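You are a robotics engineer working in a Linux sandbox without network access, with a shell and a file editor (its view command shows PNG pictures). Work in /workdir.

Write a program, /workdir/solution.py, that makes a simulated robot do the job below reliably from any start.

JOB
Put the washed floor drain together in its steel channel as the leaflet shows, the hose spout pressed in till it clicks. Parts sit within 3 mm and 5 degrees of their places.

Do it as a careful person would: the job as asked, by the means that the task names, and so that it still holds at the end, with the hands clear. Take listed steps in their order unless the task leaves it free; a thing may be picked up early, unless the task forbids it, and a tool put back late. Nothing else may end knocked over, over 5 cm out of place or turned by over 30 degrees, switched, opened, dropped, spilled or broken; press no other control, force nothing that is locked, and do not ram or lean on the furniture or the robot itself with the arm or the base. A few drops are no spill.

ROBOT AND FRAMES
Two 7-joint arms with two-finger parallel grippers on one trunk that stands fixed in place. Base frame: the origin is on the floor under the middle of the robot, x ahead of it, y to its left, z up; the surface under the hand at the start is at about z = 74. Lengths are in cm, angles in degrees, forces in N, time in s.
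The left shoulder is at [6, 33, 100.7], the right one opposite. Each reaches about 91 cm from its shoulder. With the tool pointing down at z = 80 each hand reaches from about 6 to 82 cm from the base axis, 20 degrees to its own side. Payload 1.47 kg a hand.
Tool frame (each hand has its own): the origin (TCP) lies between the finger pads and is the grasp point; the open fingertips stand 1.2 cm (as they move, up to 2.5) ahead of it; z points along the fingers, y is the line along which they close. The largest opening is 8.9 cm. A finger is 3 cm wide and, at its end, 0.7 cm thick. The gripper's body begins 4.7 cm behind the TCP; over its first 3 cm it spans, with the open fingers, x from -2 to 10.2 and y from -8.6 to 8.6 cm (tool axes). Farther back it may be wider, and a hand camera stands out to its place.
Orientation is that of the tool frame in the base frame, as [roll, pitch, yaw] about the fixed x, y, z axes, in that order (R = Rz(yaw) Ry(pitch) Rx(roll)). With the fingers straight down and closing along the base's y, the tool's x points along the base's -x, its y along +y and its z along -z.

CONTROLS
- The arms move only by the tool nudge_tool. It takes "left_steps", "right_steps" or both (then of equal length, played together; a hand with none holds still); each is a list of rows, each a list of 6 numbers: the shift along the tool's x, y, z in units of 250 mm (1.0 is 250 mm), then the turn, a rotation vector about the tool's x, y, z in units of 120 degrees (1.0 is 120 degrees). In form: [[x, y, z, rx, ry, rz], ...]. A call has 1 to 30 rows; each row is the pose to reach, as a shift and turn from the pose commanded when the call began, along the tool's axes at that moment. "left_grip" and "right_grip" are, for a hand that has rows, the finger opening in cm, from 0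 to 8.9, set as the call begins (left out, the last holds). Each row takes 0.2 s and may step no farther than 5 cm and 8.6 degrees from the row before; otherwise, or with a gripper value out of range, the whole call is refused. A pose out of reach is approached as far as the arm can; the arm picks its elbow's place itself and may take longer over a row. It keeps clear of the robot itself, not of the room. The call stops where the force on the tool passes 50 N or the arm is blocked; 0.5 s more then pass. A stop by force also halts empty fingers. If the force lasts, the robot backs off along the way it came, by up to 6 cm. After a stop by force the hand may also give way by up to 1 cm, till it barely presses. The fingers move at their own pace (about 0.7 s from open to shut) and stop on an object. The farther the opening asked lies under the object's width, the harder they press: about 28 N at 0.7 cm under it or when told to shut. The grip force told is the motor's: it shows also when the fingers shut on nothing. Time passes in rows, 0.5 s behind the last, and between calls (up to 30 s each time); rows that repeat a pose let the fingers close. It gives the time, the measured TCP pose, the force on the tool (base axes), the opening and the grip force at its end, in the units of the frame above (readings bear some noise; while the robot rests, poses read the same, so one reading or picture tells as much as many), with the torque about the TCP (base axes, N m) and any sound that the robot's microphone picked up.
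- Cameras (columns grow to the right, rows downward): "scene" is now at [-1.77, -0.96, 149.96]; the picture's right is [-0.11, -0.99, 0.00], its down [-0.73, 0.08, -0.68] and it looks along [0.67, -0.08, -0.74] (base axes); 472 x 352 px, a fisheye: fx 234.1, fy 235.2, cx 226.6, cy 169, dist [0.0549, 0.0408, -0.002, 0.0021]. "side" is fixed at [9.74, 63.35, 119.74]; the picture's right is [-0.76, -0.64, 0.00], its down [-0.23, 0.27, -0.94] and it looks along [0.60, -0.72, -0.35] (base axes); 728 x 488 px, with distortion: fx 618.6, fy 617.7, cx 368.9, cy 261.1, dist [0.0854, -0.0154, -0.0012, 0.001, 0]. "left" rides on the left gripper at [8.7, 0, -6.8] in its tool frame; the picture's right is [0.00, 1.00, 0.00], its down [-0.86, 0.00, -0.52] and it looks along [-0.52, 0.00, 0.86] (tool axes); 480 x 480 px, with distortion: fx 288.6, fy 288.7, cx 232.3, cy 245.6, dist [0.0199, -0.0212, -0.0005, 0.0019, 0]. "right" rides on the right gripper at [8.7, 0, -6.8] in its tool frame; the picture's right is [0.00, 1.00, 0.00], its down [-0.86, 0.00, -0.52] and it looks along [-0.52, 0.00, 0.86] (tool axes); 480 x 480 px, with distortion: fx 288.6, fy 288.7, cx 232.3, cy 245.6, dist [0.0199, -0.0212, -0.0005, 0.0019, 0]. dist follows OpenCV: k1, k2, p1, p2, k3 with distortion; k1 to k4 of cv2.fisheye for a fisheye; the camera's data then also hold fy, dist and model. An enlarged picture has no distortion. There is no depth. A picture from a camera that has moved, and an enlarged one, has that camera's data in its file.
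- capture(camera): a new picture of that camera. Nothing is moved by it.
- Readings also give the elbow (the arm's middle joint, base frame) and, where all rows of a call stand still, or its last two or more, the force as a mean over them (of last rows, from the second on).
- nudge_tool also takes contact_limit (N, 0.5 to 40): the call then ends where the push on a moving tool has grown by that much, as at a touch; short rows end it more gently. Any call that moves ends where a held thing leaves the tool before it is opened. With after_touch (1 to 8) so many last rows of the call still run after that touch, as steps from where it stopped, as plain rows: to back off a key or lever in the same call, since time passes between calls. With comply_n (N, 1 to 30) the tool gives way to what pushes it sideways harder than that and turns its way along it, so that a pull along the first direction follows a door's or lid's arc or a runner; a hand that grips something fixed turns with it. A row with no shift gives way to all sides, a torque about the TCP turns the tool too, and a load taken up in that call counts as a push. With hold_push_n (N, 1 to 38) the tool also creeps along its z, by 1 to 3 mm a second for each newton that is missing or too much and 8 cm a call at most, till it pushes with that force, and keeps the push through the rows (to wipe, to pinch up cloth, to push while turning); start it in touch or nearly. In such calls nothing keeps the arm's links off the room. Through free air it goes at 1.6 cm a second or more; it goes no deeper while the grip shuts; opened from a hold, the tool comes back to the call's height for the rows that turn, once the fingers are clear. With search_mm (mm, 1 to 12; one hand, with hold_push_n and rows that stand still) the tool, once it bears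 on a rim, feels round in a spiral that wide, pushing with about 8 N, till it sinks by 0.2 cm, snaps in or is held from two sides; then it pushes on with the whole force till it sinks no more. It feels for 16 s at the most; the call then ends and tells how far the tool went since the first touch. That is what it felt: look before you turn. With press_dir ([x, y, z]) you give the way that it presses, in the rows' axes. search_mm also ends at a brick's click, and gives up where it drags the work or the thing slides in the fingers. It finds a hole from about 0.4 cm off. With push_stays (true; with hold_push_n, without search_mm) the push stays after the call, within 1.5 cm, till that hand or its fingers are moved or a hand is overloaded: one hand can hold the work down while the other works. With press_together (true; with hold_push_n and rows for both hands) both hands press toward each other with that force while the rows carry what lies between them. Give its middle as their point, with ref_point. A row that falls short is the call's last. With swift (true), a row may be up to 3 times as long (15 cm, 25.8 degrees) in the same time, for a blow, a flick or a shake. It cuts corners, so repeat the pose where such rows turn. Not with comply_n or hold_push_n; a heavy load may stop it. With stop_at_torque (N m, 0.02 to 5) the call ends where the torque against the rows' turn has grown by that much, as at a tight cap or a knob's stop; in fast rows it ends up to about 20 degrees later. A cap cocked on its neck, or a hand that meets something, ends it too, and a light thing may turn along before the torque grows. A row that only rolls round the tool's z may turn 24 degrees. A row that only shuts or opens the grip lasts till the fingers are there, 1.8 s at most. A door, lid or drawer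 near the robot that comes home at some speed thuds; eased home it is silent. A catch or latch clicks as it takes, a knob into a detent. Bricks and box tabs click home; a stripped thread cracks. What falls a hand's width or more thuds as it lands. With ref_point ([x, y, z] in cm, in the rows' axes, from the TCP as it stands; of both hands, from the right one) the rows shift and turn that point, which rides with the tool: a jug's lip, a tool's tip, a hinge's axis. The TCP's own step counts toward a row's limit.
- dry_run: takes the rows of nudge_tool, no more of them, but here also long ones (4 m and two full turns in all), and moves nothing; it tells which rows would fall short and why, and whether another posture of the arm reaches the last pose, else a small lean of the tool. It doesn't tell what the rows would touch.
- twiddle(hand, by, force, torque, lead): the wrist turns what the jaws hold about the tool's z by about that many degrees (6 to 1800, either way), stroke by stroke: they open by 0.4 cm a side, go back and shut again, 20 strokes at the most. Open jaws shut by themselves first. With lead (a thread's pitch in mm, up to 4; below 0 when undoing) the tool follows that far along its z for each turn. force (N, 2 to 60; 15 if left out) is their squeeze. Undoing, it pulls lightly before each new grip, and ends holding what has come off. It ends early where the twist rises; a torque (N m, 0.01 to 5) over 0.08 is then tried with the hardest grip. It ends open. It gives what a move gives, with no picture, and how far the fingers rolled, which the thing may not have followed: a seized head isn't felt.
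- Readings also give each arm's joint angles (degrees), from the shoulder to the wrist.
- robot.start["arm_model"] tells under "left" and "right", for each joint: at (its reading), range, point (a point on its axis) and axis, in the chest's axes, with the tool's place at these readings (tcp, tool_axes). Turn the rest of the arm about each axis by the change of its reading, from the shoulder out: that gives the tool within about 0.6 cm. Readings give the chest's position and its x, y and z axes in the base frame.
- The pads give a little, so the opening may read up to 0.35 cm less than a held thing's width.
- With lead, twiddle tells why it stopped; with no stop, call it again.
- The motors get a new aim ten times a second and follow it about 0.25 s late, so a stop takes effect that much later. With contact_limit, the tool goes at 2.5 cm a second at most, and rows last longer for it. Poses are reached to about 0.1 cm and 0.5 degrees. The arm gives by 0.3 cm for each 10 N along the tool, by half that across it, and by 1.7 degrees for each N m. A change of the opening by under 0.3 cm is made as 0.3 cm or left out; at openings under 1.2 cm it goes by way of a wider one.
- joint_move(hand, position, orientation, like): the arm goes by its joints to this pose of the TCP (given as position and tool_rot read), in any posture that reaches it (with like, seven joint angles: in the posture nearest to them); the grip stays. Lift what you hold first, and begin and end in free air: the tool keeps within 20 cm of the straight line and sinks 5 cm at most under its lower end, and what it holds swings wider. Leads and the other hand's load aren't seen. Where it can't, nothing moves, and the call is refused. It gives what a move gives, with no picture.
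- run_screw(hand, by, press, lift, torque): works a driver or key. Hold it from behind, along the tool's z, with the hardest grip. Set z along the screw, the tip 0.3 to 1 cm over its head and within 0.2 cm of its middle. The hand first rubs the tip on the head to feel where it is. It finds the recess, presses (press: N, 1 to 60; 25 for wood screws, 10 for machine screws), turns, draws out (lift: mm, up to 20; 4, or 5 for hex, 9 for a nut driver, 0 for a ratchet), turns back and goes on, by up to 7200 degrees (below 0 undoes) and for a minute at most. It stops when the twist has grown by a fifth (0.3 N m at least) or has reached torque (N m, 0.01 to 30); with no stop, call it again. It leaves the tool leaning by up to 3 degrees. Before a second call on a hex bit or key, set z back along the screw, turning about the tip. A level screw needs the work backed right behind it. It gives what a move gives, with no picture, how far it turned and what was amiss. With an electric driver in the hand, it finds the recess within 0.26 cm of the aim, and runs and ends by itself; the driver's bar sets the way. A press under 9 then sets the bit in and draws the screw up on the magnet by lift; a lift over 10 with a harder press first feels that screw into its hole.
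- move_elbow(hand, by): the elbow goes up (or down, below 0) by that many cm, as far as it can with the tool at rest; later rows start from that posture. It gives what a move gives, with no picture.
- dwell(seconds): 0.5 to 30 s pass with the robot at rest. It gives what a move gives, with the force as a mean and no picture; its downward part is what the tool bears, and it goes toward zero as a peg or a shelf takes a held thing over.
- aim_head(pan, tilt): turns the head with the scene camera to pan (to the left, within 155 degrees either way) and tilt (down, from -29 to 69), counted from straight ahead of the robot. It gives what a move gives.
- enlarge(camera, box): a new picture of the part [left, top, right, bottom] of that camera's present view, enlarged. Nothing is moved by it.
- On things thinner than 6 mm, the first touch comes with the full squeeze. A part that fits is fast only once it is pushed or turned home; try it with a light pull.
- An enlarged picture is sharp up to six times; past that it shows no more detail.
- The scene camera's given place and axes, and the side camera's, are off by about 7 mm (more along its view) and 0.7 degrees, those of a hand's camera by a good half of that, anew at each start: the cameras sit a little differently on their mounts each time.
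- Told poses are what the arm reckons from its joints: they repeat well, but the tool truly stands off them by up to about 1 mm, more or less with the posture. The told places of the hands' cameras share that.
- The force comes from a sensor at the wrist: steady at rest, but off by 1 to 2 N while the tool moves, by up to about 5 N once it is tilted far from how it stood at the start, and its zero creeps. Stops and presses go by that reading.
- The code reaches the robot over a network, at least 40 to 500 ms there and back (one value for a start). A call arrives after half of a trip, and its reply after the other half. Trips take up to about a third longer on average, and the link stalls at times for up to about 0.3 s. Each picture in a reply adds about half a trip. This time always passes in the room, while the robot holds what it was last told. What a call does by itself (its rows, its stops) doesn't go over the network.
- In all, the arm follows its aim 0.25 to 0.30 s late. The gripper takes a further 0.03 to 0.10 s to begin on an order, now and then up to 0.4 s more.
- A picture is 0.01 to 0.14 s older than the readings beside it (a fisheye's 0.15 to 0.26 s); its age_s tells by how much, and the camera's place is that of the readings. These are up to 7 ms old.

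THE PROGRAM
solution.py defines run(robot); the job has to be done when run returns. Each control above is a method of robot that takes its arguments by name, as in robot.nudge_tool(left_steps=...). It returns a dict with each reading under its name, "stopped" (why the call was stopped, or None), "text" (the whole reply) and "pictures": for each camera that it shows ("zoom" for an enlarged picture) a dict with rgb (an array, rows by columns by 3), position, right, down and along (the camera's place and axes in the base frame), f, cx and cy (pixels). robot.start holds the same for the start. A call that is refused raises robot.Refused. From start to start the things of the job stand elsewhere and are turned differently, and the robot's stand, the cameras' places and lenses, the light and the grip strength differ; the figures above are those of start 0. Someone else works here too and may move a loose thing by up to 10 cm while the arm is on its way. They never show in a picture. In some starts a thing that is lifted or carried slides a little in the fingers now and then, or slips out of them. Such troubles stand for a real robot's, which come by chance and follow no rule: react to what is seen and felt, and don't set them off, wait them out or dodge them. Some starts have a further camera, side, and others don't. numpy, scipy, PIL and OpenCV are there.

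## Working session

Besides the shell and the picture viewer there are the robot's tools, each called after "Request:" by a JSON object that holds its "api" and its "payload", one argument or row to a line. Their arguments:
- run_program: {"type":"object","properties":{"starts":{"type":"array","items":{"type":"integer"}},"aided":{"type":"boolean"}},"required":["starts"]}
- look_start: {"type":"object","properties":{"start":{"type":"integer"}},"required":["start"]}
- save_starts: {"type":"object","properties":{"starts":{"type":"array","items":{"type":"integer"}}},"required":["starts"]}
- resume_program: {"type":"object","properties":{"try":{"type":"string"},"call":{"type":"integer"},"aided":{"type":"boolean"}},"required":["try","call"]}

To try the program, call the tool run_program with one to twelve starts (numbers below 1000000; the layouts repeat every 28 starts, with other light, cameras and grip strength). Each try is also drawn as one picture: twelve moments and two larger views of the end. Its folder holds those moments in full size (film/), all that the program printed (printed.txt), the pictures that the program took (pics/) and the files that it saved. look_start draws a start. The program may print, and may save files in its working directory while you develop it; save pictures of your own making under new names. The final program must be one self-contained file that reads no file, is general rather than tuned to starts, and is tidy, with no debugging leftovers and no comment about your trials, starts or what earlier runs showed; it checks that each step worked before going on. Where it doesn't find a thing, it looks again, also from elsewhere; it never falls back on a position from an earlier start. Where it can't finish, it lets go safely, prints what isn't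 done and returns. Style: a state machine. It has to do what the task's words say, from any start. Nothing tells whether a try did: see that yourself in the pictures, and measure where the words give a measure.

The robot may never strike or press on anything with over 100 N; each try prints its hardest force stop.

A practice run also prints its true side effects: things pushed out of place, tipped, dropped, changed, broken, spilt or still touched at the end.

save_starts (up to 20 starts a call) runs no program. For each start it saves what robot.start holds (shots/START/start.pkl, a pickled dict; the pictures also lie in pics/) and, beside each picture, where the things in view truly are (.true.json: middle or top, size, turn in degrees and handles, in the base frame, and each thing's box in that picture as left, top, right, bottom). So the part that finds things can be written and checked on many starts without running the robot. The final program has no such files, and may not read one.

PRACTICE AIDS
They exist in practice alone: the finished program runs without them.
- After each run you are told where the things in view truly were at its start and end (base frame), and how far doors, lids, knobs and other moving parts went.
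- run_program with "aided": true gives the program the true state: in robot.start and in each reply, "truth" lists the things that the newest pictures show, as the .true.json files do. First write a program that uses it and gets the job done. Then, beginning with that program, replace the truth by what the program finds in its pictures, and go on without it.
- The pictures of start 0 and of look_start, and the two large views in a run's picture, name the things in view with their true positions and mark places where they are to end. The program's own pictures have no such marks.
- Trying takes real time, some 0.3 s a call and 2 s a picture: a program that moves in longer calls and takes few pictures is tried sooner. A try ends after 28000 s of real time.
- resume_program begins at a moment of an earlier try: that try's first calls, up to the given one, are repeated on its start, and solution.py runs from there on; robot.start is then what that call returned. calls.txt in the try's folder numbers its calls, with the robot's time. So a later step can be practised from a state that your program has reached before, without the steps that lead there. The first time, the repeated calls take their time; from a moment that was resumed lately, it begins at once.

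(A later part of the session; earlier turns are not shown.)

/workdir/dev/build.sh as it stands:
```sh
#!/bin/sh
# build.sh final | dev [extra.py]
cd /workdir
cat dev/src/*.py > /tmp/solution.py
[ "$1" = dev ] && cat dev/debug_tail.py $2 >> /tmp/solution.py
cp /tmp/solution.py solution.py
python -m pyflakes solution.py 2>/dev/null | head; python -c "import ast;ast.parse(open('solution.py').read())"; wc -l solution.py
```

```bash
cd /workdir && cat dev/src/30_vision.py dev/src/40_planning.py
```

```text
# ---------------------------------------------------------------- seeing

# Warmth and greenness of each colour, counted from the table's own.
TINTS = {'grey': (-0.24, -0.025), 'blue': (-1.2, 0.08), 'green': (-0.24, 0.56), 'yellow': (0.85, 0.34)}
# How far (cm) a fit looks for edges, step by step.
WIDE, COARSE, FINE = (0.8, 0.8, 0.6, 0.6, 0.45, 0.45, 0.3), (0.3, 0.2, 0.2, 0.14, 0.1), (0.1, 0.07, 0.05, 0.035, 0.025, 0.025)
# How far a fit may stray from its guess: three shifts (cm), three turns (radians).
ON_TABLE, LEVEL = (1, 1, 0.01, 0.003, 0.003, 0.3), (1, 1, 0.1, 0.003, 0.003, 0.3)
ROUGHLY_LEVEL, LOOSE = (1, 1, 1, 0.02, 0.02, 0.3), (1, 1, 1, 0.3, 0.3, 0.3)
IN_HAND = (0.5, 0.15, 0.3, 0.05, 0.3, 0.1)


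def ramp(x, low, high):
    return np.clip((x - low) / (high - low), 0, 1)


def doubled(x, y):
    """A direction as a vector of twice its angle, so that opposite directions agree."""
    return np.stack([x * x - y * y, 2 * x * y], -1)


@dataclass
class Camera:
    """What is learnt about a hand's camera: how it sits on its mount and how the table looks to it."""
    mount: np.ndarray = field(default_factory=lambda: np.eye(4))
    table_tint: np.ndarray = None


class View:
    """A pinhole picture, with the balls of the grippers that may hide things in it."""

    def __init__(self, rgb, told, focus, centre, camera, balls):
        self.rgb, self.told, self.focus, self.centre = rgb, told, focus, np.array(centre, float)
        self.camera, self.balls = camera, balls
        self.size = np.array(rgb.shape[1::-1])
        soft = cv2.GaussianBlur(np.sqrt(rgb.astype(np.float32) + 4) * 16, (0, 0), 0.9)
        self.slopes = [cv2.Scharr(soft, cv2.CV_32F, *d) / 32 for d in ((1, 0), (0, 1))]

    @classmethod
    def of(cls, picture, camera, balls):
        axes = Rotation.from_matrix(np.array([picture[k] for k in ('right', 'down', 'along')], float).T)
        told = pose(axes.as_matrix(), picture['position'])
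        return cls(picture['rgb'], told, picture['f'], (picture['cx'], picture['cy']), camera, balls)

    @property
    def T(self):
        return self.told @ self.camera.mount

    @property
    def eye(self):
        return self.T[:3, 3]

    def project(self, points):
        local = put(inv(self.T), points)
        return local[..., :2] / np.maximum(local[..., 2:], 0.1) * self.focus + self.centre

    def rays(self, pixels):
        flat = (pixels - self.centre) / self.focus
        return unit(np.concatenate([flat, np.ones_like(flat[..., :1])], -1)) @ self.T[:3, :3].T

    def scale(self, point):
        """Pixels to the cm at this point."""
        return self.focus / max(put(inv(self.T), point)[2], 1)

    def shrunk(self, factor):
        size = np.round(self.size * min(factor, 1)).astype(int)
        k = size / self.size
        rgb = cv2.resize(self.rgb, tuple(size), interpolation=cv2.INTER_AREA)
        return View(rgb, self.told, self.focus * k.mean(), (self.centre + 0.5) * k - 0.5, self.camera, self.balls)

    def tint(self):
        """Warmth, greenness and brightness of every pixel."""
        r, g, b = np.moveaxis(np.log(cv2.GaussianBlur(self.rgb.astype(np.float32), (0, 0), 0.7) + 8), -1, 0)
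        return np.stack([r - b, g - (r + b) / 2], -1), (r + g + b) / 3

    def likeness(self, colour):
        """How well each pixel matches a colour, from 0 to 1."""
        tint, light = self.tint()
        tint, light = tint - self.camera.table_tint, light - np.percentile(light, 70)
        if colour == 'black':
            return ramp(light, -0.6, -1) * ramp(norm(tint - TINTS['grey'], axis=-1), 0.4, 0.25)
        wanted = np.array(TINTS[colour])
        along = tint @ wanted / (wanted @ wanted)
        across = norm(tint - along[..., None] * wanted, axis=-1)
        if colour == 'grey':
            return ramp(along, 0.3, 0.7) * ramp(along, 2.6, 2) * ramp(across, 0.2, 0.12)
        return ramp(along, 0.25, 0.5) * ramp(across, 0.6 * norm(wanted), 0.4 * norm(wanted))

    def depth(self, shape, T, rays):
        """The distance to a shape along each ray."""
        return shape.cast(put(inv(T), self.eye), rays.reshape(-1, 3) @ T[:3, :3]).reshape(rays.shape[:-1])

    def covered(self, things=(), seen=None):
        """Which pixels show a gripper or one of these things, unless the seen thing stands before it."""
        mask = np.zeros(self.rgb.shape[:2], np.uint8)
        for ball in self.balls[put(inv(self.T), self.balls[:, :3])[:, 2] > self.balls[:, 3] + 0.5]:
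            centre, radius = self.project(ball[:3]), (1.1 * ball[3] + 0.25) * self.scale(ball[:3])
            cv2.circle(mask, tuple(int(v) for v in centre), int(radius) + 1, 1, -1)
        rays = self.rays(np.stack(np.meshgrid(*[np.arange(1, n, 3) for n in self.size]), -1))
        limit = cv2.erode(np.minimum(self.depth(seen.shape, seen.pose, rays), 1e3), np.ones((5, 5))) - 0.3 if seen else 1e3
        for thing in things:
            hit = (self.depth(thing.shape, thing.pose, rays) < limit).astype(np.uint8)
            mask |= cv2.dilate(cv2.resize(hit, tuple(self.size), interpolation=cv2.INTER_NEAREST), np.ones((3, 3)))
        return mask > 0

    def outline(self, shape, T, others=None):
        """A shape's edge points, their pixels and the normals there; with others, only those in plain sight."""
        points, tangents = shape.outline(put(inv(T), self.eye))
        points, tangents = put(T, points), tangents @ T[:3, :3].T
        pixels = self.project(points)
        along = (self.project(points + 0.01 * tangents) - pixels) * 100
        keep = norm(along, axis=1) > 0.3 * self.scale(put(T, shape.middle))
        if others is not None:
            keep &= ((pixels > 4) & (pixels < self.size - 5)).all(1)
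            keep[keep] = in_sight(self.eye, points[keep], self.balls, others)
        return points[keep], pixels[keep], unit(along[keep]) @ np.array([[0, 1], [-1, 0]])

    def nearest_edges(self, pixels, normals, blur):
        """The offset to the picture's edges along each normal, and how surely there is one within blur pixels."""
        offsets = np.arange(-int(3 * blur + 3), int(3 * blur + 3) + 1)
        at = (pixels[:, None] + offsets[:, None] * normals[:, None]).astype(np.float32)
        gx, gy = (cv2.remap(slope, at[..., 0], at[..., 1], cv2.INTER_LINEAR) for slope in self.slopes)
        nx, ny = normals.T[..., None, None]
        across, along = norm(gx * nx + gy * ny, axis=2), norm(gy * nx - gx * ny, axis=2)
        before, here, after = across[:, :-2], across[:, 1:-1], across[:, 2:]
        peak = (here > before) & (here >= after) & (here > 2 * along[:, 1:-1])
        offset = offsets[1:-1] + peak * 0.5 * (before - after) / np.minimum(before - 2 * here + after, -1e-6)
        weight = peak * here ** 2 / (here ** 2 + 16) * np.exp(-0.5 * (offset / blur) ** 2)
        total = weight.sum(1)
        return (weight * offset).sum(1) / (total + 1e-9), total / (total + 0.3)


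def in_sight(eye, points, balls, things):
    """Which points are hidden from eye by none of the balls and none of the things."""
    rays, distance = unit(points - eye), norm(points - eye, axis=1)
    away = balls[:, :3] - eye
    away, radius = away[norm(away, axis=1) > balls[:, 3]], balls[norm(away, axis=1) > balls[:, 3], 3]
    along = rays @ away.T
    shown = ~((along > 0) & (along < distance[:, None]) & ((away ** 2).sum(1) - along ** 2 < (radius + 0.08) ** 2)).any(1)
    for thing in things:
        to = put(thing.pose, thing.shape.middle) - eye
        near = shown & (to @ to - (rays @ to) ** 2 < thing.shape.radius ** 2)
        shown[near] = thing.shape.cast(put(inv(thing.pose), eye), rays[near] @ thing.pose[:3, :3]) > distance[near] - 0.1
    return shown


def fit(shape, T, views, others=(), spread=ON_TABLE, blurs=COARSE + FINE, axes=np.eye(3), camera=None):
    """Draws a pose onto the edges in the views; returns it and how much of its outline the pictures bear out.

    spread counts along axes. If a camera is given, its mount is fitted along with the pose.
    """
    middle, frame = put(T, shape.middle), np.kron(np.eye(4), axes)
    prior = frame @ np.diag(np.r_[spread, [0.5] * 3, [0.01] * 3] ** -2.0) @ frame.T
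    x, now, support = np.zeros(12), T, 0
    mount = camera.mount if camera else None
    for blur in blurs:
        H, g, found = prior.copy(), -prior @ x, []
        for view in views:
            points, pixels, normals = view.outline(shape, now, others)
            if len(points) < 12:
                continue
            sigma = max(0.7, blur * view.scale(middle))
            offset, sure = view.nearest_edges(pixels, normals, sigma)
            local = put(inv(view.T), points)
            push = np.c_[normals, -(normals * local[:, :2]).sum(1) / local[:, 2]] * view.focus / local[:, 2:]
            world = push @ view.T[:3, :3].T
            J = np.c_[world, np.cross(points - middle - x[:3], world), -push, -np.cross(local, push)]
            J[:, 6:] *= camera is not None
            weight = sure * 20 / max(len(points), 100) / sigma ** 2
            H, g = H + J.T @ (J * weight[:, None]), g + J.T @ (weight * offset)
            found.append(sure)
        x += np.linalg.solve(H, g)
        now = shift(middle) @ twist(x[:6]) @ shift(-middle) @ T
        support = np.concatenate(found).mean() if found else 0
        if camera:
            camera.mount = mount @ twist(x[6:])
    return now, support


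def best_fit(shape, guesses, views, others, spread, axes=np.eye(3)):
    """The best of the fits from these guesses, reaching near and far for edges; the first one wins a near tie."""
    fits = [fit(shape, T, views, others, spread, blurs + FINE, axes) for T in guesses for blurs in (COARSE, WIDE + COARSE)]
    return max(fits, key=lambda result: result[1] + 0.01 * (result is fits[0]))


class Matcher:
    """Slides drawings of one kind of thing over a shrunk view, and scores colour and edges together."""

    def __init__(self, view, kind, near, masked=(), seen=None):
        self.shape = kind.shape
        self.view = view = view.shrunk(np.interp(self.shape.radius, (3, 6, 17), (6, 4.5, 2)) / view.scale(near))
        gx, gy = view.slopes
        edges = doubled(gx, gy).sum(2) / ((gx ** 2 + gy ** 2).sum(2) + 25)[..., None]
        self.maps = np.dstack([view.likeness(kind.colour), cv2.GaussianBlur(edges, (0, 0), 0.6)]).astype(np.float32)
        self.maps[view.covered(masked, seen)] = 0.3, 0, 0

    def spots(self, area, count):
        """The points of a grid around which the colour is densest."""
        seen = cv2.remap(self.maps[..., 0], *np.moveaxis(self.view.project(area), -1, 0).astype(np.float32), cv2.INTER_LINEAR)
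        sigma = 0.4 * self.shape.radius / norm(area[0, 1] - area[0, 0])
        heap = cv2.GaussianBlur(seen, (0, 0), sigma) - 0.6 * cv2.GaussianBlur(seen, (0, 0), 2 * sigma)
        peaks = (heap == cv2.dilate(heap, np.ones((2 * int(sigma) + 1,) * 2))) & (heap > 0.06)
        return area[peaks][np.argsort(-heap[peaks])[:count]]

    def match(self, T, reach):
        """The best score for a level shift within reach of pose T, and the pose that has it."""
        view, middle = self.view, put(T, self.shape.middle)
        pixels = view.project(put(T, self.shape.sparse))
        low, high = np.floor(pixels.min(0)).astype(int) - 6, np.ceil(pixels.max(0)).astype(int) + 7
        if (high - low).max() > 250:
            return 0, T
        grid = np.stack(np.meshgrid(*map(np.arange, low, high)), -1)
        inside = np.isfinite(view.depth(self.shape, T, view.rays(grid))).astype(np.float32)
        ring = cv2.dilate(inside, np.ones((5, 5))) - inside
        drawing = np.zeros(inside.shape + (3,), np.float32)
        drawing[..., 0] = inside / (inside.sum() + 1) - ring / (ring.sum() + 1)
        _, pixels, normals = view.outline(self.shape, T)
        column, row = np.clip(np.round(pixels).astype(int) - low, 0, high - low - 1).T
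        np.add.at(drawing[..., 1:], (row, column), 1.5 * doubled(*normals.T) / max(len(row), 1))
        margin = int(reach * view.scale(middle))
        window = cv2.warpAffine(self.maps, np.c_[np.eye(2), margin - low], tuple(high - low + 2 * margin), borderValue=(0.3, 0, 0))
        _, score, _, best = cv2.minMaxLoc(cv2.matchTemplate(window, drawing, cv2.TM_CCORR))
        ray = view.rays(view.project(middle) + best - margin)
        return score, shift(view.eye + ray * (middle - view.eye)[2] / ray[2] - middle) @ T

    def best(self, poses, reach):
        """The best match for a group of poses."""
        matches = sorted((self.match(T, reach) for T in poses), key=lambda match: -match[0])
        return max((self.match(T, 0.2 * self.shape.radius) for _, T in matches[:3]), key=lambda match: match[0])


def judge(kind, T, views, others=()):
    """How well the views bear out a thing at this pose, by colour and by edges."""
    middle, scores = put(T, kind.shape.middle), []
    for view in views:
        shown = len(view.outline(kind.shape, T, others)[0]) / max(len(view.outline(kind.shape, T)[0]), 1)
        if shown > 0.3:
            support = fit(kind.shape, T, [view], others, LOOSE, FINE)[1] * min(shown / 0.7, 1)
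            scores.append(Matcher(view, kind, middle, others, Thing(kind, T)).match(T, 0.5)[0] + support)
    return np.mean(scores) if scores else 0


def search(kind, view, around, reach, others=(), spread=ON_TABLE, count=4):
    """Poses in which a thing may rest within reach of a point, on the level surface through that point."""
    matcher, grid = Matcher(view, kind, around, others), np.arange(-reach, reach, 0.5)
    area = around + np.stack(np.meshgrid(grid, grid, put(kind.rests[0][0], kind.shape.middle)[2]), -1)[:, :, 0]
    matches = [matcher.best(shift(*spot[:2], around[2]) @ rests, 0.5 * kind.shape.radius)
               for spot, rests in product(matcher.spots(area, count), kind.rests)]
    return [best_fit(kind.shape, [T], [view], others, spread)[0] for score, T in matches if score > 0.45]


def search_tumbled(kind, view, middles, reach, others, count=8):
    """Poses in which a thing may lie anyhow, with its middle near one of these points."""
    matcher = Matcher(view, kind, np.mean(middles, axis=0))
    matches = [matcher.best(shift(middle) @ tumbles, reach) for middle, tumbles in product(middles, kind.tumbles)]
    matches = sorted(matches, key=lambda match: -match[0])[:count]
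    return [best_fit(kind.shape, [T], [view], others, LOOSE)[0] for _, T in matches]


def fit_mount(camera, shape, views, poses):
    """Finds the mount that makes a thing's poses in single views agree; returns its pose."""
    corners = shape.middle + shape.half * list(product(SIDES, repeat=3))
    seen = [put(inv(view.T) @ T, corners) for view, T in zip(views, poses)]

    def misfit(x):
        wanted = put(poses[0] @ twist(x[:6]), corners)
        errors = [put(view.told @ twist(x[6:]), points) - wanted for view, points in zip(views, seen)]
        return np.r_[np.ravel(errors), 0.2 * x[6:9], 10 * x[9:]]

    x = least_squares(misfit, np.zeros(12), loss='soft_l1', f_scale=0.1).x
    camera.mount = twist(x[6:])
    return flattened(poses[0] @ twist(x[:6]))


# ---------------------------------------------------------------- arm and planning

HEADROOM = 11       # the arms travel this high over the table: clear of the channel, wherever it may have been moved
STANDOFF = 7        # how far a hand stays back before and after a handover
LOOSENING = 0.8     # how far the fingers open to let go in a narrow place


class Arm:
    """The kinematics of one arm. Its postures keep the elbow up and the third joint at zero."""

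    def __init__(self, start, name):
        model = start['arm_model'][name]
        self.chest = pose(np.array(start['chest axes']).T, start['chest position'])
        self.at, self.points, self.axes = np.array(model['at']), np.array(model['point']), unit(np.array(model['axis']))
        self.tool = pose(Rotation.from_matrix(np.array(model['tool_axes']).T).as_matrix(), model['tcp'])
        self.mirror = np.sign(self.axes[0, 2])
        self.shoulder = put(self.chest, self.points[1])
        self.side = np.sign(self.shoulder[1])
        tool, joints = self.forward(np.zeros((1, 7)))
        self.tool_at_zero = (inv(self.chest) @ tool[0])[:3, :3]
        self.wrist = put(inv(tool[0]), joints[0, 5]) @ self.tool_at_zero.T
        self.upper, self.fore = ((joints[0, b] - joints[0, a]) @ self.chest[:3, :3] @ (1j, 0, 1) for a, b in ((1, 3), (3, 5)))

    def forward(self, q):
        """The tool's poses and the joints' places for a stack of postures."""
        T, joints = np.tile(self.chest, (len(q), 1, 1)), []
        for point, axis, angle in zip(self.points, self.axes, np.radians(q - self.at).T):
            joints.append(put(T, point))
            link = np.tile(np.eye(4), (len(q), 1, 1))
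            link[:, :3, :3] = Rotation.from_rotvec(angle[:, None] * axis).as_matrix()
            link[:, :3, 3] = point - link[:, :3, :3] @ point
            T = T @ link
        return T @ self.tool, np.stack(joints, 1)

    def solve(self, poses):
        """The postures for a stack of tool poses, and how awkward each is (infinite if out of reach)."""
        poses = inv(self.chest) @ poses
        R = poses[:, :3, :3] @ self.tool_at_zero.T
        base = poses[:, :3, 3] + R[:, :, 2] * self.wrist[2] - self.points[1]
        a, b, offset = abs(self.upper), abs(self.fore), 0 * base
        for _ in range(12):
            wrist = base + offset
            pan, reach = np.arctan2(wrist[:, 1], wrist[:, 0]), wrist[:, 2] + 1j * norm(wrist[:, :2], axis=1)
            bend = np.arccos(np.clip((abs(reach) ** 2 - a * a - b * b) / (2 * a * b), -1, 1))
            upper = np.angle(reach / (a + b * np.exp(1j * bend)))
            pitch = upper + bend - np.angle(self.fore)
            fore = Rotation.from_euler('ZY', np.c_[pan, pitch]).as_matrix()
            hand = np.swapaxes(fore, 1, 2) @ R
            before, offset = offset, unit(fore[:, :, 2] - R[:, :, 2] * hand[:, 2, 2:]) * -self.wrist[0]
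        lift = upper - np.angle(self.upper)
        q = np.degrees(np.c_[pan, lift, 0 * pan, pitch - lift, np.arctan2(hand[:, 1, 2], hand[:, 0, 2]),
                             np.arccos(np.clip(hand[:, 2, 2], -1, 1)), np.arctan2(hand[:, 2, 1], -hand[:, 2, 0])])
        q[:, ::2] *= self.mirror
        fine = ((norm(offset - before, axis=1) < 0.05) & (np.abs(q[:, [0, 1, 4, 6]]) < (120, 105, 150, 160)).all(1)
                & (q[:, 3] > 36) & (q[:, 3] < 165) & (q[:, 5] > 12) & (q[:, 5] < 160))
        cost = (2 * ramp(q[:, 3], 65, 36) ** 2 + ramp(q[:, 3], 130, 165) + ramp(q[:, 5], 40, 12) ** 2
                + 0.5 * (q[:, 4] / 100) ** 2 + 0.5 * (q[:, 6] / 140) ** 4)
        return q, np.where(fine, cost, np.inf)

    def limbs(self, q):
        """The balls of forearm and upper arm for a stack of postures."""
        joints = self.forward(q)[1]
        centres = np.concatenate([np.linspace(joints[:, a], joints[:, b], n, axis=1) for a, b, n in ((5, 3, 7), (3, 1, 4))], 1)
        return np.dstack([centres, np.full(centres.shape[:2], 6.0)])

    def body(self, q, width):
        return np.concatenate([placed(sweep(width), self.forward(q)[0]), self.limbs(q)], 1)


@dataclass
class Scene:
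    """What stands in the way: the table top and some things."""
    table: float
    things: list

    def aloft(self):
        return Scene(self.table + HEADROOM, self.things)

    def climb(self, shape, T):
        """How far a thing at pose T has to rise to travel."""
        return max(self.table + HEADROOM + 1.8 - put(T, shape.sparse)[:, 2].min(), 3)

    def room(self, balls, limit=1.5):
        room = np.minimum(balls[..., 2] - balls[..., 3] - self.table, limit)
        for thing in self.things:
            room = np.minimum(room, thing.shape.room(put(inv(thing.pose), balls[..., :3]), balls[..., 3], limit))
        return room

    def tightness(self, balls):
        """How close a run of gripper poses comes to anything; infinite if it would touch."""
        room, finger = self.room(balls), balls[..., 3] < 0.5
        fingers, rest = room[finger].min(), room[~finger].min()
        return np.inf if fingers < 0.08 or rest < 0.4 else ramp(fingers, 0.3, 0.08) * 0.3 + ramp(rest, 1.5, 0.4) ** 2 * 1.5


def route(climb, aside=(0, 0, 0)):
    """The shifts that lead out from a place: first aside, then up."""
    return np.array([shift(p) for p in (*steps(np.zeros(3), aside, 0.5)[:-1], *steps(aside, aside + climb * UP, 1))])


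def beside(points):
    """How far points in the channel's frame stay outside its rim, seen from above."""
    return (np.abs(points[:, :2]) - CHANNEL.half[:2]).max(1).min()


def ways_out(thing, channel):
    """The level shifts after which a thing can be lifted past the channel's rim, the shortest first."""
    points = put(inv(channel.pose) @ thing.pose, thing.shape.sparse)
    if points[:, 2].max() > 7 or beside(points) > 2:
        return [np.zeros(3)]
    ways = [np.zeros(3)] * int(beside(points) > 0.4)
    for heading in range(0, 360, 30):
        for way in steps(np.zeros(3), turn('z', heading)[:3, 0] * 8, 0.5)[1:]:
            if CHANNEL.room(points + way, np.zeros(len(points)), 1).min() < 0.15:
                break
            if beside(points + way) > 2 and norm(way) > 2:
                ways.append(channel.pose[:3, :3] @ way)
                break
    return sorted(ways, key=norm)[:3]


def best_pose(arm, poses, scene, tightness, routes, extra=0):
    """The handiest of these tool poses from which the arm can also follow one of the routes: (cost, index, route)."""
    q, cost = arm.solve(poses)
    cost, best = cost + extra, (np.inf, None, None)
    for i in np.argsort(cost):
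        if cost[i] >= best[0]:
            break
        if cost[i] + tightness(poses[[i]]) >= best[0]:
            continue
        for shifts, above, cost_above in zip(routes, *arm.solve(np.array([shifts[-1] for shifts in routes]) @ poses[i])):
            total = cost[i] + cost_above / 3 + 0.3 * norm(shifts[-1, :2, 3])
            if total < best[0] and np.abs(above - q[i]).max() < 60 and scene.room(arm.limbs(np.array([q[i], above]))).min() > 0.5:
                total += tightness(shifts @ poses[i])
                best = (total, i, shifts) if total < best[0] else best
    return best


def plan_pick(arm, thing, grip, scene, routes, tried):
    """How to take a thing out of a scene with this grip, rather not from a pose already tried: (cost, tool pose, route)."""
    def tightness(poses):
        around = scene.tightness(placed(sweep(grip.opening, grip.width), poses))
        return around if np.isinf(around) else around + Scene(-np.inf, [thing]).tightness(placed(sweep(grip.opening), poses))

    poses = thing.swivelled(grip.swivel) @ thing.kind.spins @ grip.pose
    poses = poses[(poses[:, 2, 2] < -0.45) & (np.abs(poses[:, 2, 1]) < (0.5 if thing.kind.spin else 0.25))]
    if not len(poses):
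        return np.inf, None, None
    extra = 1.5 * (1 + poses[:, 2, 2])
    for T in tried:
        extra += 2.5 * (norm(poses[:, :3, 3] - T[:3, 3], axis=1) < 1.5) * (norm(poses[:, :3, :3] - T[:3, :3], axis=(1, 2)) < 0.6)
    cost, i, shifts = best_pose(arm, poses, scene, tightness, routes, extra)
    return cost, None if i is None else poses[i], shifts


def plan_release(arm, grip, places, scene, climb, extra=0):
    """How to bring a held part down to one of these poses and let go: (cost, index)."""
    balls = sweep(grip.width, grip.width + LOOSENING)
    return best_pose(arm, places @ grip.pose, scene, lambda poses: scene.tightness(placed(balls, poses)), [route(climb)], extra)[:2]


def plan_handover(giver, given, taker, taken, kind, scene):
    """Where in the air the taker can get its grip on a part that the giver holds: (cost, part's pose, taker's grip)."""
    def clearance(grip):
        room = 1
        for back, (still, moving) in product((0, 1, 2, 4), ((given, grip), (grip, given))):
            room = min(room, gap(placed(sweep(still.width), still.pose),
                                 placed(sweep(moving.width, moving.opening), moving.pose @ shift(0, 0, -back))))
            if room < 0.3:
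                break
        return room

    takes = np.array([shift(x, 0, scene.table + z) @ aim(-taker.side * heading, lean) @ turn('z', roll)
                      for (x, z), heading, lean, roll
                      in product(((42, 24), (50, 27)), (45, 70, 95), range(15, 91, 15), range(0, 360, 30))])
    q_take, cost_take = taker.solve(takes)
    cost_take += taker.solve(takes @ shift(0, 0, -STANDOFF))[1]
    best = np.inf, None, None
    for spin in kind.spins:
        grip = replace(taken, pose=spin @ taken.pose)
        room = clearance(grip)
        if room < 0.3:
            continue
        gives = takes @ inv(grip.pose) @ given.pose
        q_give, cost = giver.solve(gives)
        cost += giver.solve(gives @ shift(0, 0, -STANDOFF))[1] + cost_take + 3 * (1 - room)
        for i in np.argsort(cost)[:6]:
            if cost[i] < best[0]:
                a, b = taker.body(q_take[[i]], grip.opening)[0], giver.body(q_give[[i]], given.width)[0]
                limbs = min(gap(taker.limbs(q_take[[i]])[0], b), gap(giver.limbs(q_give[[i]])[0], a))
                if limbs > 4 and scene.aloft().room(np.vstack([a, b])).min() > 1:
                    best = cost[i], takes[i] @ inv(grip.pose), grip
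    return best


def plan_way(arm, start, goal, width, load, scene, other):
    """Tool poses that lead from the posture start to goal, clear of the scene and of the other arm's balls."""
    def free(a, b):
        postures = steps(a, b, 2)
        balls = np.concatenate([arm.body(postures, width), placed(load, arm.forward(postures)[0])], 1)
        return min(scene.room(balls).min(), min(gap(row, other) for row in balls[::2]) - 1)

    def detours(T):
        inward = unit((arm.shoulder - T[:3, 3]) * (1, 1, 0))
        poses = [shift(UP * up + inward * back) @ T for up, back in ((4, 0), (3, 4), (9, 5), (15, 3), (15, 12), (2, 12))]
        q, cost = arm.solve(np.array(poses + [T @ shift(0, 0, -10)]))
        return [[]] + [[posture] for posture in q[np.isfinite(cost)]]

    end = arm.solve(goal[None])[0][0]
    needed = min(1.2, free(start, start) - 0.25, free(end, end) - 0.25)
    routes = [[start, *a, *b, end] for a, b in product(detours(arm.forward(start[None])[0][0]), detours(goal))]
    clear = lru_cache(None)(lambda a, b: free(np.array(a), np.array(b)) >= needed)
    for route in sorted(routes, key=lambda route: norm(np.diff(route, axis=0), axis=1).sum()):
        legs = list(zip(route, route[1:]))
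        if all(clear(tuple(a), tuple(b)) for a, b in legs):
            return arm.forward(np.vstack([steps(a, b, 0.5) for a, b in legs]))[0]
    return None


def plan_looks(hand, points, scene, earlier, leans, count=3):
    """Tool poses that show these points on a slant and otherwise than the earlier views did, the best first."""
    middle, arm, lens, other, load = points.mean(0), hand.arm, hand.lens_pose, hand.other.bulk, hand.load_balls
    near = max(21, 1.9 * norm(points - middle, axis=1).max())
    choices = list(product(range(0, 360, 15), leans, np.radians((31, 14)), (1, 1.25, 1.6, 2.1)))
    poses = np.array([shift(middle) @ aim(heading, lean) @ shift(near * far * np.array([np.sin(a), 0, -np.cos(a)]) - lens[:3, 3])
                      for heading, lean, a, far in choices])
    cameras = poses @ lens
    sights = unit(middle - cameras[:, :3, 3])
    q, cost = arm.solve(poses)
    cost += 1.5 * np.array(choices)[:, 3] + np.abs(angle_between(sights, -UP) - 32) / 12 + norm(q - hand.posture, axis=1) / 120
    for view in earlier:
        cost += 3 * ramp(angle_between(sights, middle - view.eye), 45, 10)
        cost += 2 * ramp(angle_between(cameras[:, :3, 0], view.T[:3, 0]), 70, 20)
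    local = put(inv(cameras), points)
    cost += 8 * (np.abs(local[..., :2]).max(-1) > 0.76 * local[..., 2]).mean(1)
    best = []
    for i in np.argsort(cost)[:np.isfinite(cost).sum()]:
        if len(best) == count and cost[i] > best[-1][0]:
            break
        body = np.vstack([arm.body(q[[i]], hand.width)[0], placed(load, poses[i])])
        if scene.aloft().room(body).min() >= 1.5 and gap(body, other) > 4:
            hidden = 1 - in_sight(cameras[i, :3, 3], points, np.vstack([body, other]), scene.things).mean()
            best = sorted(best + [(cost[i] + 10 * hidden, i)])[:count]
    return [poses[i] for _, i in best]
```

```bash
cd /workdir && cat dev/src/50_hand.py; cat dev/debug_tail.py dev/resume.py
```

```text
# ---------------------------------------------------------------- the robot

class Trouble(Exception):
    """A step did not work out."""


class Lost(Trouble):
    """The part is not where it should be."""


class Link:
    """The robot's controls, with its latest readings and a count of the clicks it has heard."""

    def __init__(self, robot):
        self.robot, self.reading, self.clicks = robot, dict(robot.start), 0

    def call(self, control, **arguments):
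        try:
            reply = getattr(self.robot, control)(**arguments)
        except self.robot.Refused as refusal:
            raise Trouble(f'{control} was refused: {refusal}') from refusal
        self.reading.update(reply)
        self.clicks += bool(re.search('heard:.*(snap|click)', reply['text']))
        return reply


class Hand:
    """One arm with its gripper and camera, and the part that it holds."""

    def __init__(self, link, name):
        self.link, self.name, self.arm, self.camera = link, name, Arm(link.reading, name), Camera()
        self.bias = np.zeros(3)     # added to its readings, so that both hands agree on where the channel is
        self.lens = View.of(link.reading['pictures'][name], Camera(), None)
        self.lens_pose = inv(self.pose) @ self.lens.told
        self.home = shift(30, 50 * self.arm.side, 108) @ aim(0, 15)
        self.other = self.load = self.grip = None
        self.asked = WIDEST

    def read(self, what):
        return np.array(self.link.reading[f'{self.name}_{what}'], float)

    @property
    def pose(self):
        return pose(Rotation.from_euler('xyz', self.read('tool_rot'), degrees=True).as_matrix(), self.read('position') + self.bias)

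    @property
    def posture(self):
        return self.read('joint angles')

    @property
    def width(self):
        return float(self.read('width'))

    @property
    def balls(self):
        return np.vstack([placed(sweep(self.width), self.pose), self.arm.limbs(self.posture[None])[0]])

    @property
    def load_balls(self):
        """What it holds, as balls in the tool's frame."""
        points = put(inv(self.grip.pose), self.load.shape.sparse) if self.load else np.zeros((0, 3))
        return np.c_[points, np.full(len(points), 0.3)]

    @property
    def bulk(self):
        return np.vstack([self.balls, placed(self.load_balls, self.pose)])

    def look(self, point=None, radius=None):
        """A picture of the surroundings of a point, or of all that the camera sees."""
        size = self.lens.size.min()
        corner, side = np.zeros(2), size
        if point is not None:
            local = put(inv(self.pose @ self.lens_pose @ self.camera.mount), point)
            depth = max(local[2], 1)
            side = np.clip(2 * radius * self.lens.focus * norm(local) / depth ** 2, size / 5, size)
            corner = np.clip(local[:2] / depth * self.lens.focus + self.lens.centre - side / 2, 0, size - side)
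        reply = self.link.call('enlarge', camera=self.name, box=[int(v) for v in (*corner, *(corner + side))])
        view = View.of(reply['pictures']['zoom'], self.camera, np.vstack([self.balls, self.other.balls]))
        view.told = shift(self.bias) @ view.told
        self.mind_loads()
        return view

    def mind_loads(self):
        """Keeps track of what the hands hold, and notices when it is gone."""
        for hand in (self.other, self):
            part = hand.load
            if part:
                part.pose = hand.pose @ inv(hand.grip.pose)
                if hand.width < hand.asked + 0.2:
                    hand.load = None
                    raise Lost(f'the {part.kind.name} has slipped out of the fingers')

    def play(self, poses, opening=None, **options):
        """Runs through these poses; tells whether it got to the end."""
        if opening is not None:
            options[f'{self.name}_grip'] = self.asked = float(np.clip(opening, 0, WIDEST))
        for chunk in np.array_split(poses, (len(poses) + 29) // 30):
            start = self.pose
            rows = [np.r_[put(inv(start), T[:3, 3]) / 25, rotation_vector(start, T) / 120].tolist() for T in chunk]
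            reply = self.link.call('nudge_tool', **{f'{self.name}_steps': rows}, **options)
            options.pop(f'{self.name}_grip', None)
            self.mind_loads()
            if reply['stopped'] or (apart(self.pose, chunk[-1]) > (1, 4)).any():
                return False
        return True

    def set_fingers(self, opening):
        self.play([self.pose] * 4, opening)

    def take(self, part, grip):
        self.set_fingers(grip.width - 1)
        if not -0.55 < self.width - grip.width < 0.35:
            raise Trouble(f'the fingers closed to {self.width:.1f} cm on the {part.kind.name}')
        self.load, self.grip = part, replace(grip, pose=inv(part.pose) @ self.pose)

    def release(self, opening):
        self.load = None
        self.set_fingers(opening)

    def back_off(self, scene):
        """Gets clear of whatever it was near to, and unwinds an arm that has twisted out of its usual posture."""
        if not self.load and self.read('grip_force') > 5:
            self.set_fingers(self.width + LOOSENING)
        if gap(self.bulk, self.other.bulk) < 4 and not self.load:
            self.move(self.pose @ shift(0, 0, -STANDOFF))
        self.lift(scene)
        q, cost = self.arm.solve(shift(0, 0, 9) @ self.pose[None])
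        if np.isfinite(cost[0]) and np.abs(q[0] - self.posture).max() > 70 and gap(self.bulk, self.other.bulk) > 15:
            self.rise(9)
            self.swing(self.pose)

    def move(self, goal):
        """Goes straight to goal through free air; coming off a push, that takes a second go."""
        for _ in range(2):
            if self.play(line(self.pose, goal, 2, 4) + [goal]):
                return
            if self.link.reading['stopped']:
                break
        raise Trouble(f'the {self.name} hand was held up')

    def feel(self, goal, force, step):
        """Goes straight toward goal until the force has grown by so much; tells whether it got there."""
        return self.play(line(self.pose, goal, step, 2), contact_limit=force)

    def trim(self, goal):
        """Takes out what is left between the tool and goal."""
        if (apart(self.pose, goal) > (0.07, 0.4)).any():
            self.move(goal)

    def rise(self, height):
        if height > 0.1:
            self.move(shift(0, 0, height) @ self.pose)

    def lift(self, scene):
        """Rises to the travelling height."""
        self.rise(scene.aloft().table + 1 - (self.bulk[:, 2] - self.bulk[:, 3]).min())

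    def swing(self, goal):
        """Goes to goal by its joints, into the posture that the planner reckons with; this takes much free air."""
        angles = Rotation.from_matrix(goal[:3, :3]).as_euler('xyz', degrees=True)
        self.link.call('joint_move', hand=self.name, position=(goal[:3, 3] - self.bias).tolist(),
                       orientation=angles.tolist(), like=self.arm.solve(goal[None])[0][0].tolist())
        self.link.call('dwell', seconds=0.5)
        self.mind_loads()
        if (apart(self.pose, goal) > (1, 4)).any():
            raise Trouble(f'the {self.name} hand did not arrive')

    def raise_elbow(self):
        """Brings the elbow back up if it has drifted aside."""
        q, cost = self.arm.solve(self.pose[None])
        if np.isinf(cost[0]) or norm(self.arm.forward(q)[1][0, 3] - self.read('elbow')) > 5:
            self.link.call('move_elbow', hand=self.name, by=15)
            self.mind_loads()

    def travel(self, goal, scene, opening=None):
        """Goes to goal around everything in the scene; where it falls short, it plans anew."""
        self.lift(scene)
        for _ in range(3):
            way = plan_way(self.arm, self.posture, goal, max(self.width, opening or 0), self.load_balls, scene.aloft(), self.other.bulk)
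            if way is None:
                raise Trouble(f'there is no free way for the {self.name} hand')
            rows, stride = [self.pose], (2.2, 4.5) if self.load else (3.2, 6.5)
            for T, following in zip(way, [*way[1:], goal]):
                if (apart(rows[-1], following) > stride).any():
                    rows.append(T)
            for leg in np.array_split(rows[1:] + [goal, goal], len(rows) // 13 + 1):
                arrived, opening = self.play(leg, opening), None
                if 'force' in (self.link.reading['stopped'] or ''):
                    raise Trouble(f'the {self.name} hand met something')
                self.raise_elbow()
                if not arrived:
                    break
            else:
                return
        raise Trouble(f'the {self.name} hand did not arrive')

    def park(self, scene):
        if apart(self.pose, self.home)[0] > 3:
            self.travel(self.home, scene)

    def look_at(self, points, scene, earlier=(), margin=2, leans=range(-30, 61, 15)):
        """Goes to where these points show well, and takes a picture of them."""
        middle = points.mean(0)
        for goal in plan_looks(self, points, scene, earlier, leans):
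            if plan_way(self.arm, self.posture, goal, self.width, self.load_balls, scene, self.other.bulk) is not None:
                self.travel(goal, scene)
                return self.look(middle, norm(points - middle, axis=1).max() + margin)
        raise Trouble(f'the {self.name} hand finds no place to look from')


# ======== dev only
import pickle, time, os, traceback
np.set_printoptions(precision=2, suppress=True, linewidth=170)
_N = {'floor drain leaflet': 'leaflet', 'drain channel': 'channel', 'drain seal': 'seal', 'drain grate': 'grate'}
MAX_TROUBLES, MAX_REAL = 5, 1800
_D = dict(pending=[], n=0, job=None, log=open('log.txt', 'w'), t0=time.time(), state='', fits=[])
def _log(*a):
    print(*a, file=_D['log'], flush=True)
def _snapshot(job):
    return dict(things=[(t.kind.name, t.pose, t.seat, t.done) for t in (job.leaflet, job.channel, *job.parts)], table=job.table,
                part=job.parts.index(job.part) if job.part else None, hand=job.hand.name, calibrated=job.calibrated,
                hands={h.name: dict(mount=h.camera.mount, tint=h.camera.table_tint, bias=h.bias, load=bool(h.load), asked=h.asked,
                                    grip=h.grip and (h.grip.pose, h.grip.width, h.grip.final, h.grip.cost), pose=h.pose, q=h.posture) for h in job.hands})
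def _restore(job, snap):
    for t, (_, t.pose, t.seat, t.done) in zip((job.leaflet, job.channel, *job.parts), snap['things']): pass
    job.table, job.calibrated, job.rounds = snap['table'], snap['calibrated'], 1
    job.part = None if snap['part'] is None else job.parts[snap['part']]
    for h in job.hands:
        d = snap['hands'][h.name]
        h.camera.mount, h.camera.table_tint, h.bias, h.asked = d['mount'], d['tint'], d['bias'], d['asked']
        h.load, h.grip = job.part if d['load'] else None, d['grip'] and Grip(*d['grip'])
        if h.name == snap['hand']: job.hand = h
def _flush():
    job = _D['job']
    for n, view, truth, hand, before in _D['pending']:
        img = view.rgb.copy(); text = ''
        for t in job.others():
            try:
                for u, v in view.outline(t.shape, t.pose, job.others(t))[1]:
                    img[int(v + .5), int(u + .5)] = (255, 0, 0) if t is job.part else (0, 255, 255)
            except Exception:
                pass
            near = [x for x in truth or [] if _N.get(x['name'], x['name']) == t.kind.name]
            if near and (t is job.part or t is job.channel or _D['state'] == 'take_stock'):
                x = min(near, key=lambda x: norm(t.middle - x['centre']))
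                c = put(t.pose, t.shape.cloud)
                text += ' | %s e%s tilt %.0f/%d' % (t.kind.name[-6:], t.middle - x['centre'], angle_between(t.pose[:3, 2], UP), x['tilt'])
        cv2.putText(img, '%d %s %s' % (n, _D['state'], hand), (4, 16), 0, 0.55, (255, 0, 255), 2)
        cv2.imwrite('v%03d.jpg' % n, img[..., ::-1], [1, 92])
        pickle.dump(dict(rgb=view.rgb, told=view.told, focus=view.focus, centre=view.centre, balls=view.balls, hand=hand, truth=truth,
                         state=_D['state'], before=before, after=_snapshot(job)), open('v%03d.pkl' % n, 'wb'))
        _log('    v%d' % n, ' '.join(_D['fits'][-14:]), text)
        _D['fits'] = []
    _D['pending'] = []
_fit, _judge, _look, _call, _best = fit, judge, Hand.look, Link.call, best_fit
def best_fit(*a, **k):
    was = _D.get("judging"); _D["judging"] = True
    r = _best(*a, **k)
    _D["judging"] = was; _D["fits"].append("%.2f" % r[1])
    return r
def fit(*a, **k):
    r = _fit(*a, **k)
    if not _D.get('judging'): _D['fits'].append('%.2f' % r[1])
    return r
def judge(*a, **k):
    _D['judging'] = True
    r = _judge(*a, **k)
    _D['judging'] = False
    _D['fits'].append('J%.2f' % r)
    return r
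def look(self, *a, **k):
    view = _look(self, *a, **k)
    _D['pending'].append((_D['n'], view, self.link.reading.get('truth'), self.name, _snapshot(_D['job']))); _D['n'] += 1
    return view
Hand.look = look
def call(self, control, **k):
    if control != 'enlarge': _flush()
    r = _call(self, control, **k)
    _D['calls'] = _D.get('calls', 0) + 1
    if control != 'enlarge':
        h = _D['h'] = k.get('hand') or ('left' if 'left_steps' in k else 'right' if 'right_steps' in k else _D['h'])
        heard = [l for l in r['text'].split('\n') if 'heard' in l]
        _log('  c%d %s %s n%d%s t%.0f' % (_D['calls'], control[:5], h[0], len(k.get(h + '_steps', [])), ' L%g' % k['contact_limit'] if 'contact_limit' in k else '', r['clock']),
             np.array(r[h + '_position']), 'F', np.round(r[h + '_contact_force'], 1), 'w', r[h + '_width'], r[h + '_grip_force'], 'q', np.round(r[h + '_joint angles']).astype(int), (r['stopped'] or '').replace('the force on the tool changed by as much as was asked', 'TOUCH').replace('stopped in ', '')[:90], *heard)
    return r
Link.call = call
def _wrap(name):
    inner = getattr(Job, name)
    def outer(self):
        _D['job'], _D['state'] = self, name
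        _D['same'] = _D.get('same', 0) + 1 if name in ('find', 'take_stock', 'survey', 'search') else 0
        if time.time() - _D['t0'] > MAX_REAL or _D['same'] > 12: raise SystemError('dev abort')
        _log('%s %s real %.0f call %d' % (name.upper(), self.part.kind.name if self.part else '', time.time() - _D['t0'], _D.get('calls', 0)))
        pickle.dump(_snapshot(self), open('s%03d_%s.pkl' % (_D.get('calls', 0), name), 'wb'))
        try:
            r = inner(self)
            if name in ('plan', 'inspect') and self.move.grip:
                m = self.move; _log('  ->', m.state.name, m.hand.name, 'cost %.2f' % m.cost, 'grip', m.grip.pose[:3, 3], 'lean %.0f' % angle_between(m.grip.pose[:3, 2], -UP), 'w', m.grip.width)
            if name == 'calibrate':
                _log('  table', self.table, [(h.name, h.camera.mount[:3, 3], rotation_vector(np.eye(4), h.camera.mount), h.bias) for h in self.hands])
            return r
        except Trouble as e:
            _log('  TROUBLE', e); _D['troubles'] = _D.get('troubles', 0) + 1
            if _D['troubles'] > MAX_TROUBLES: raise SystemError('dev abort: ' + str(e))
            raise
        finally:
            _flush()
    setattr(Job, name, outer)
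for _s in State:
    if _s is not State.END: _wrap(_s.name.lower())
def run(robot):
    state = State.PREPARE
    if 'RESUME' in globals():
        import base64, zlib
        start, snap, name, _D['calls'] = pickle.loads(zlib.decompress(base64.b64decode(RESUME)))
        class Proxy:
            def __getattr__(self, k): return start if k == 'start' else getattr(robot, k)
        job = Job(Proxy()); job.link.reading.update(robot.start); _restore(job, snap); state = State[name.upper()]
    else:
        job, start = Job(robot), dict(robot.start)
    pickle.dump(start, open('start.pkl', 'wb'))
    try:
        _D['job'] = job
        if 'HOOK' in globals(): HOOK(job, state)
        else: job.run(state)
    except Exception:
        print(traceback.format_exc()[-(60 if 'dev abort' in traceback.format_exc() else 900):])
    print('real %.0f s, calls %d, pictures %d' % (time.time() - _D['t0'], _D.get('calls', 0), _D['n']))
# resume.py RUN CALL STATE [hook.py] -> builds solution.py that continues from that snapshot (state: find/plan/inspect/check/press/next_part)
import sys, pickle, zlib, base64, glob, os, numpy as np
run=glob.glob(f'/workdir/runs/{sys.argv[1]}*')[0]; call=int(sys.argv[2]); name=sys.argv[3]
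start=pickle.load(open(run+'/start.pkl','rb'))
start['pictures']={k:dict(v,rgb=v['rgb']*0) for k,v in start['pictures'].items() if k in('left','right')}
snap=pickle.load(open(f'{run}/s{call:03d}_{name}.pkl','rb'))
open('/tmp/res.py','w').write('RESUME = %r\n'%base64.b64encode(zlib.compress(pickle.dumps((start,snap,name,call)))).decode()+(open(sys.argv[4]).read() if len(sys.argv)>4 else ''))
os.system('/workdir/dev/build.sh dev /tmp/res.py'); print(run)
```

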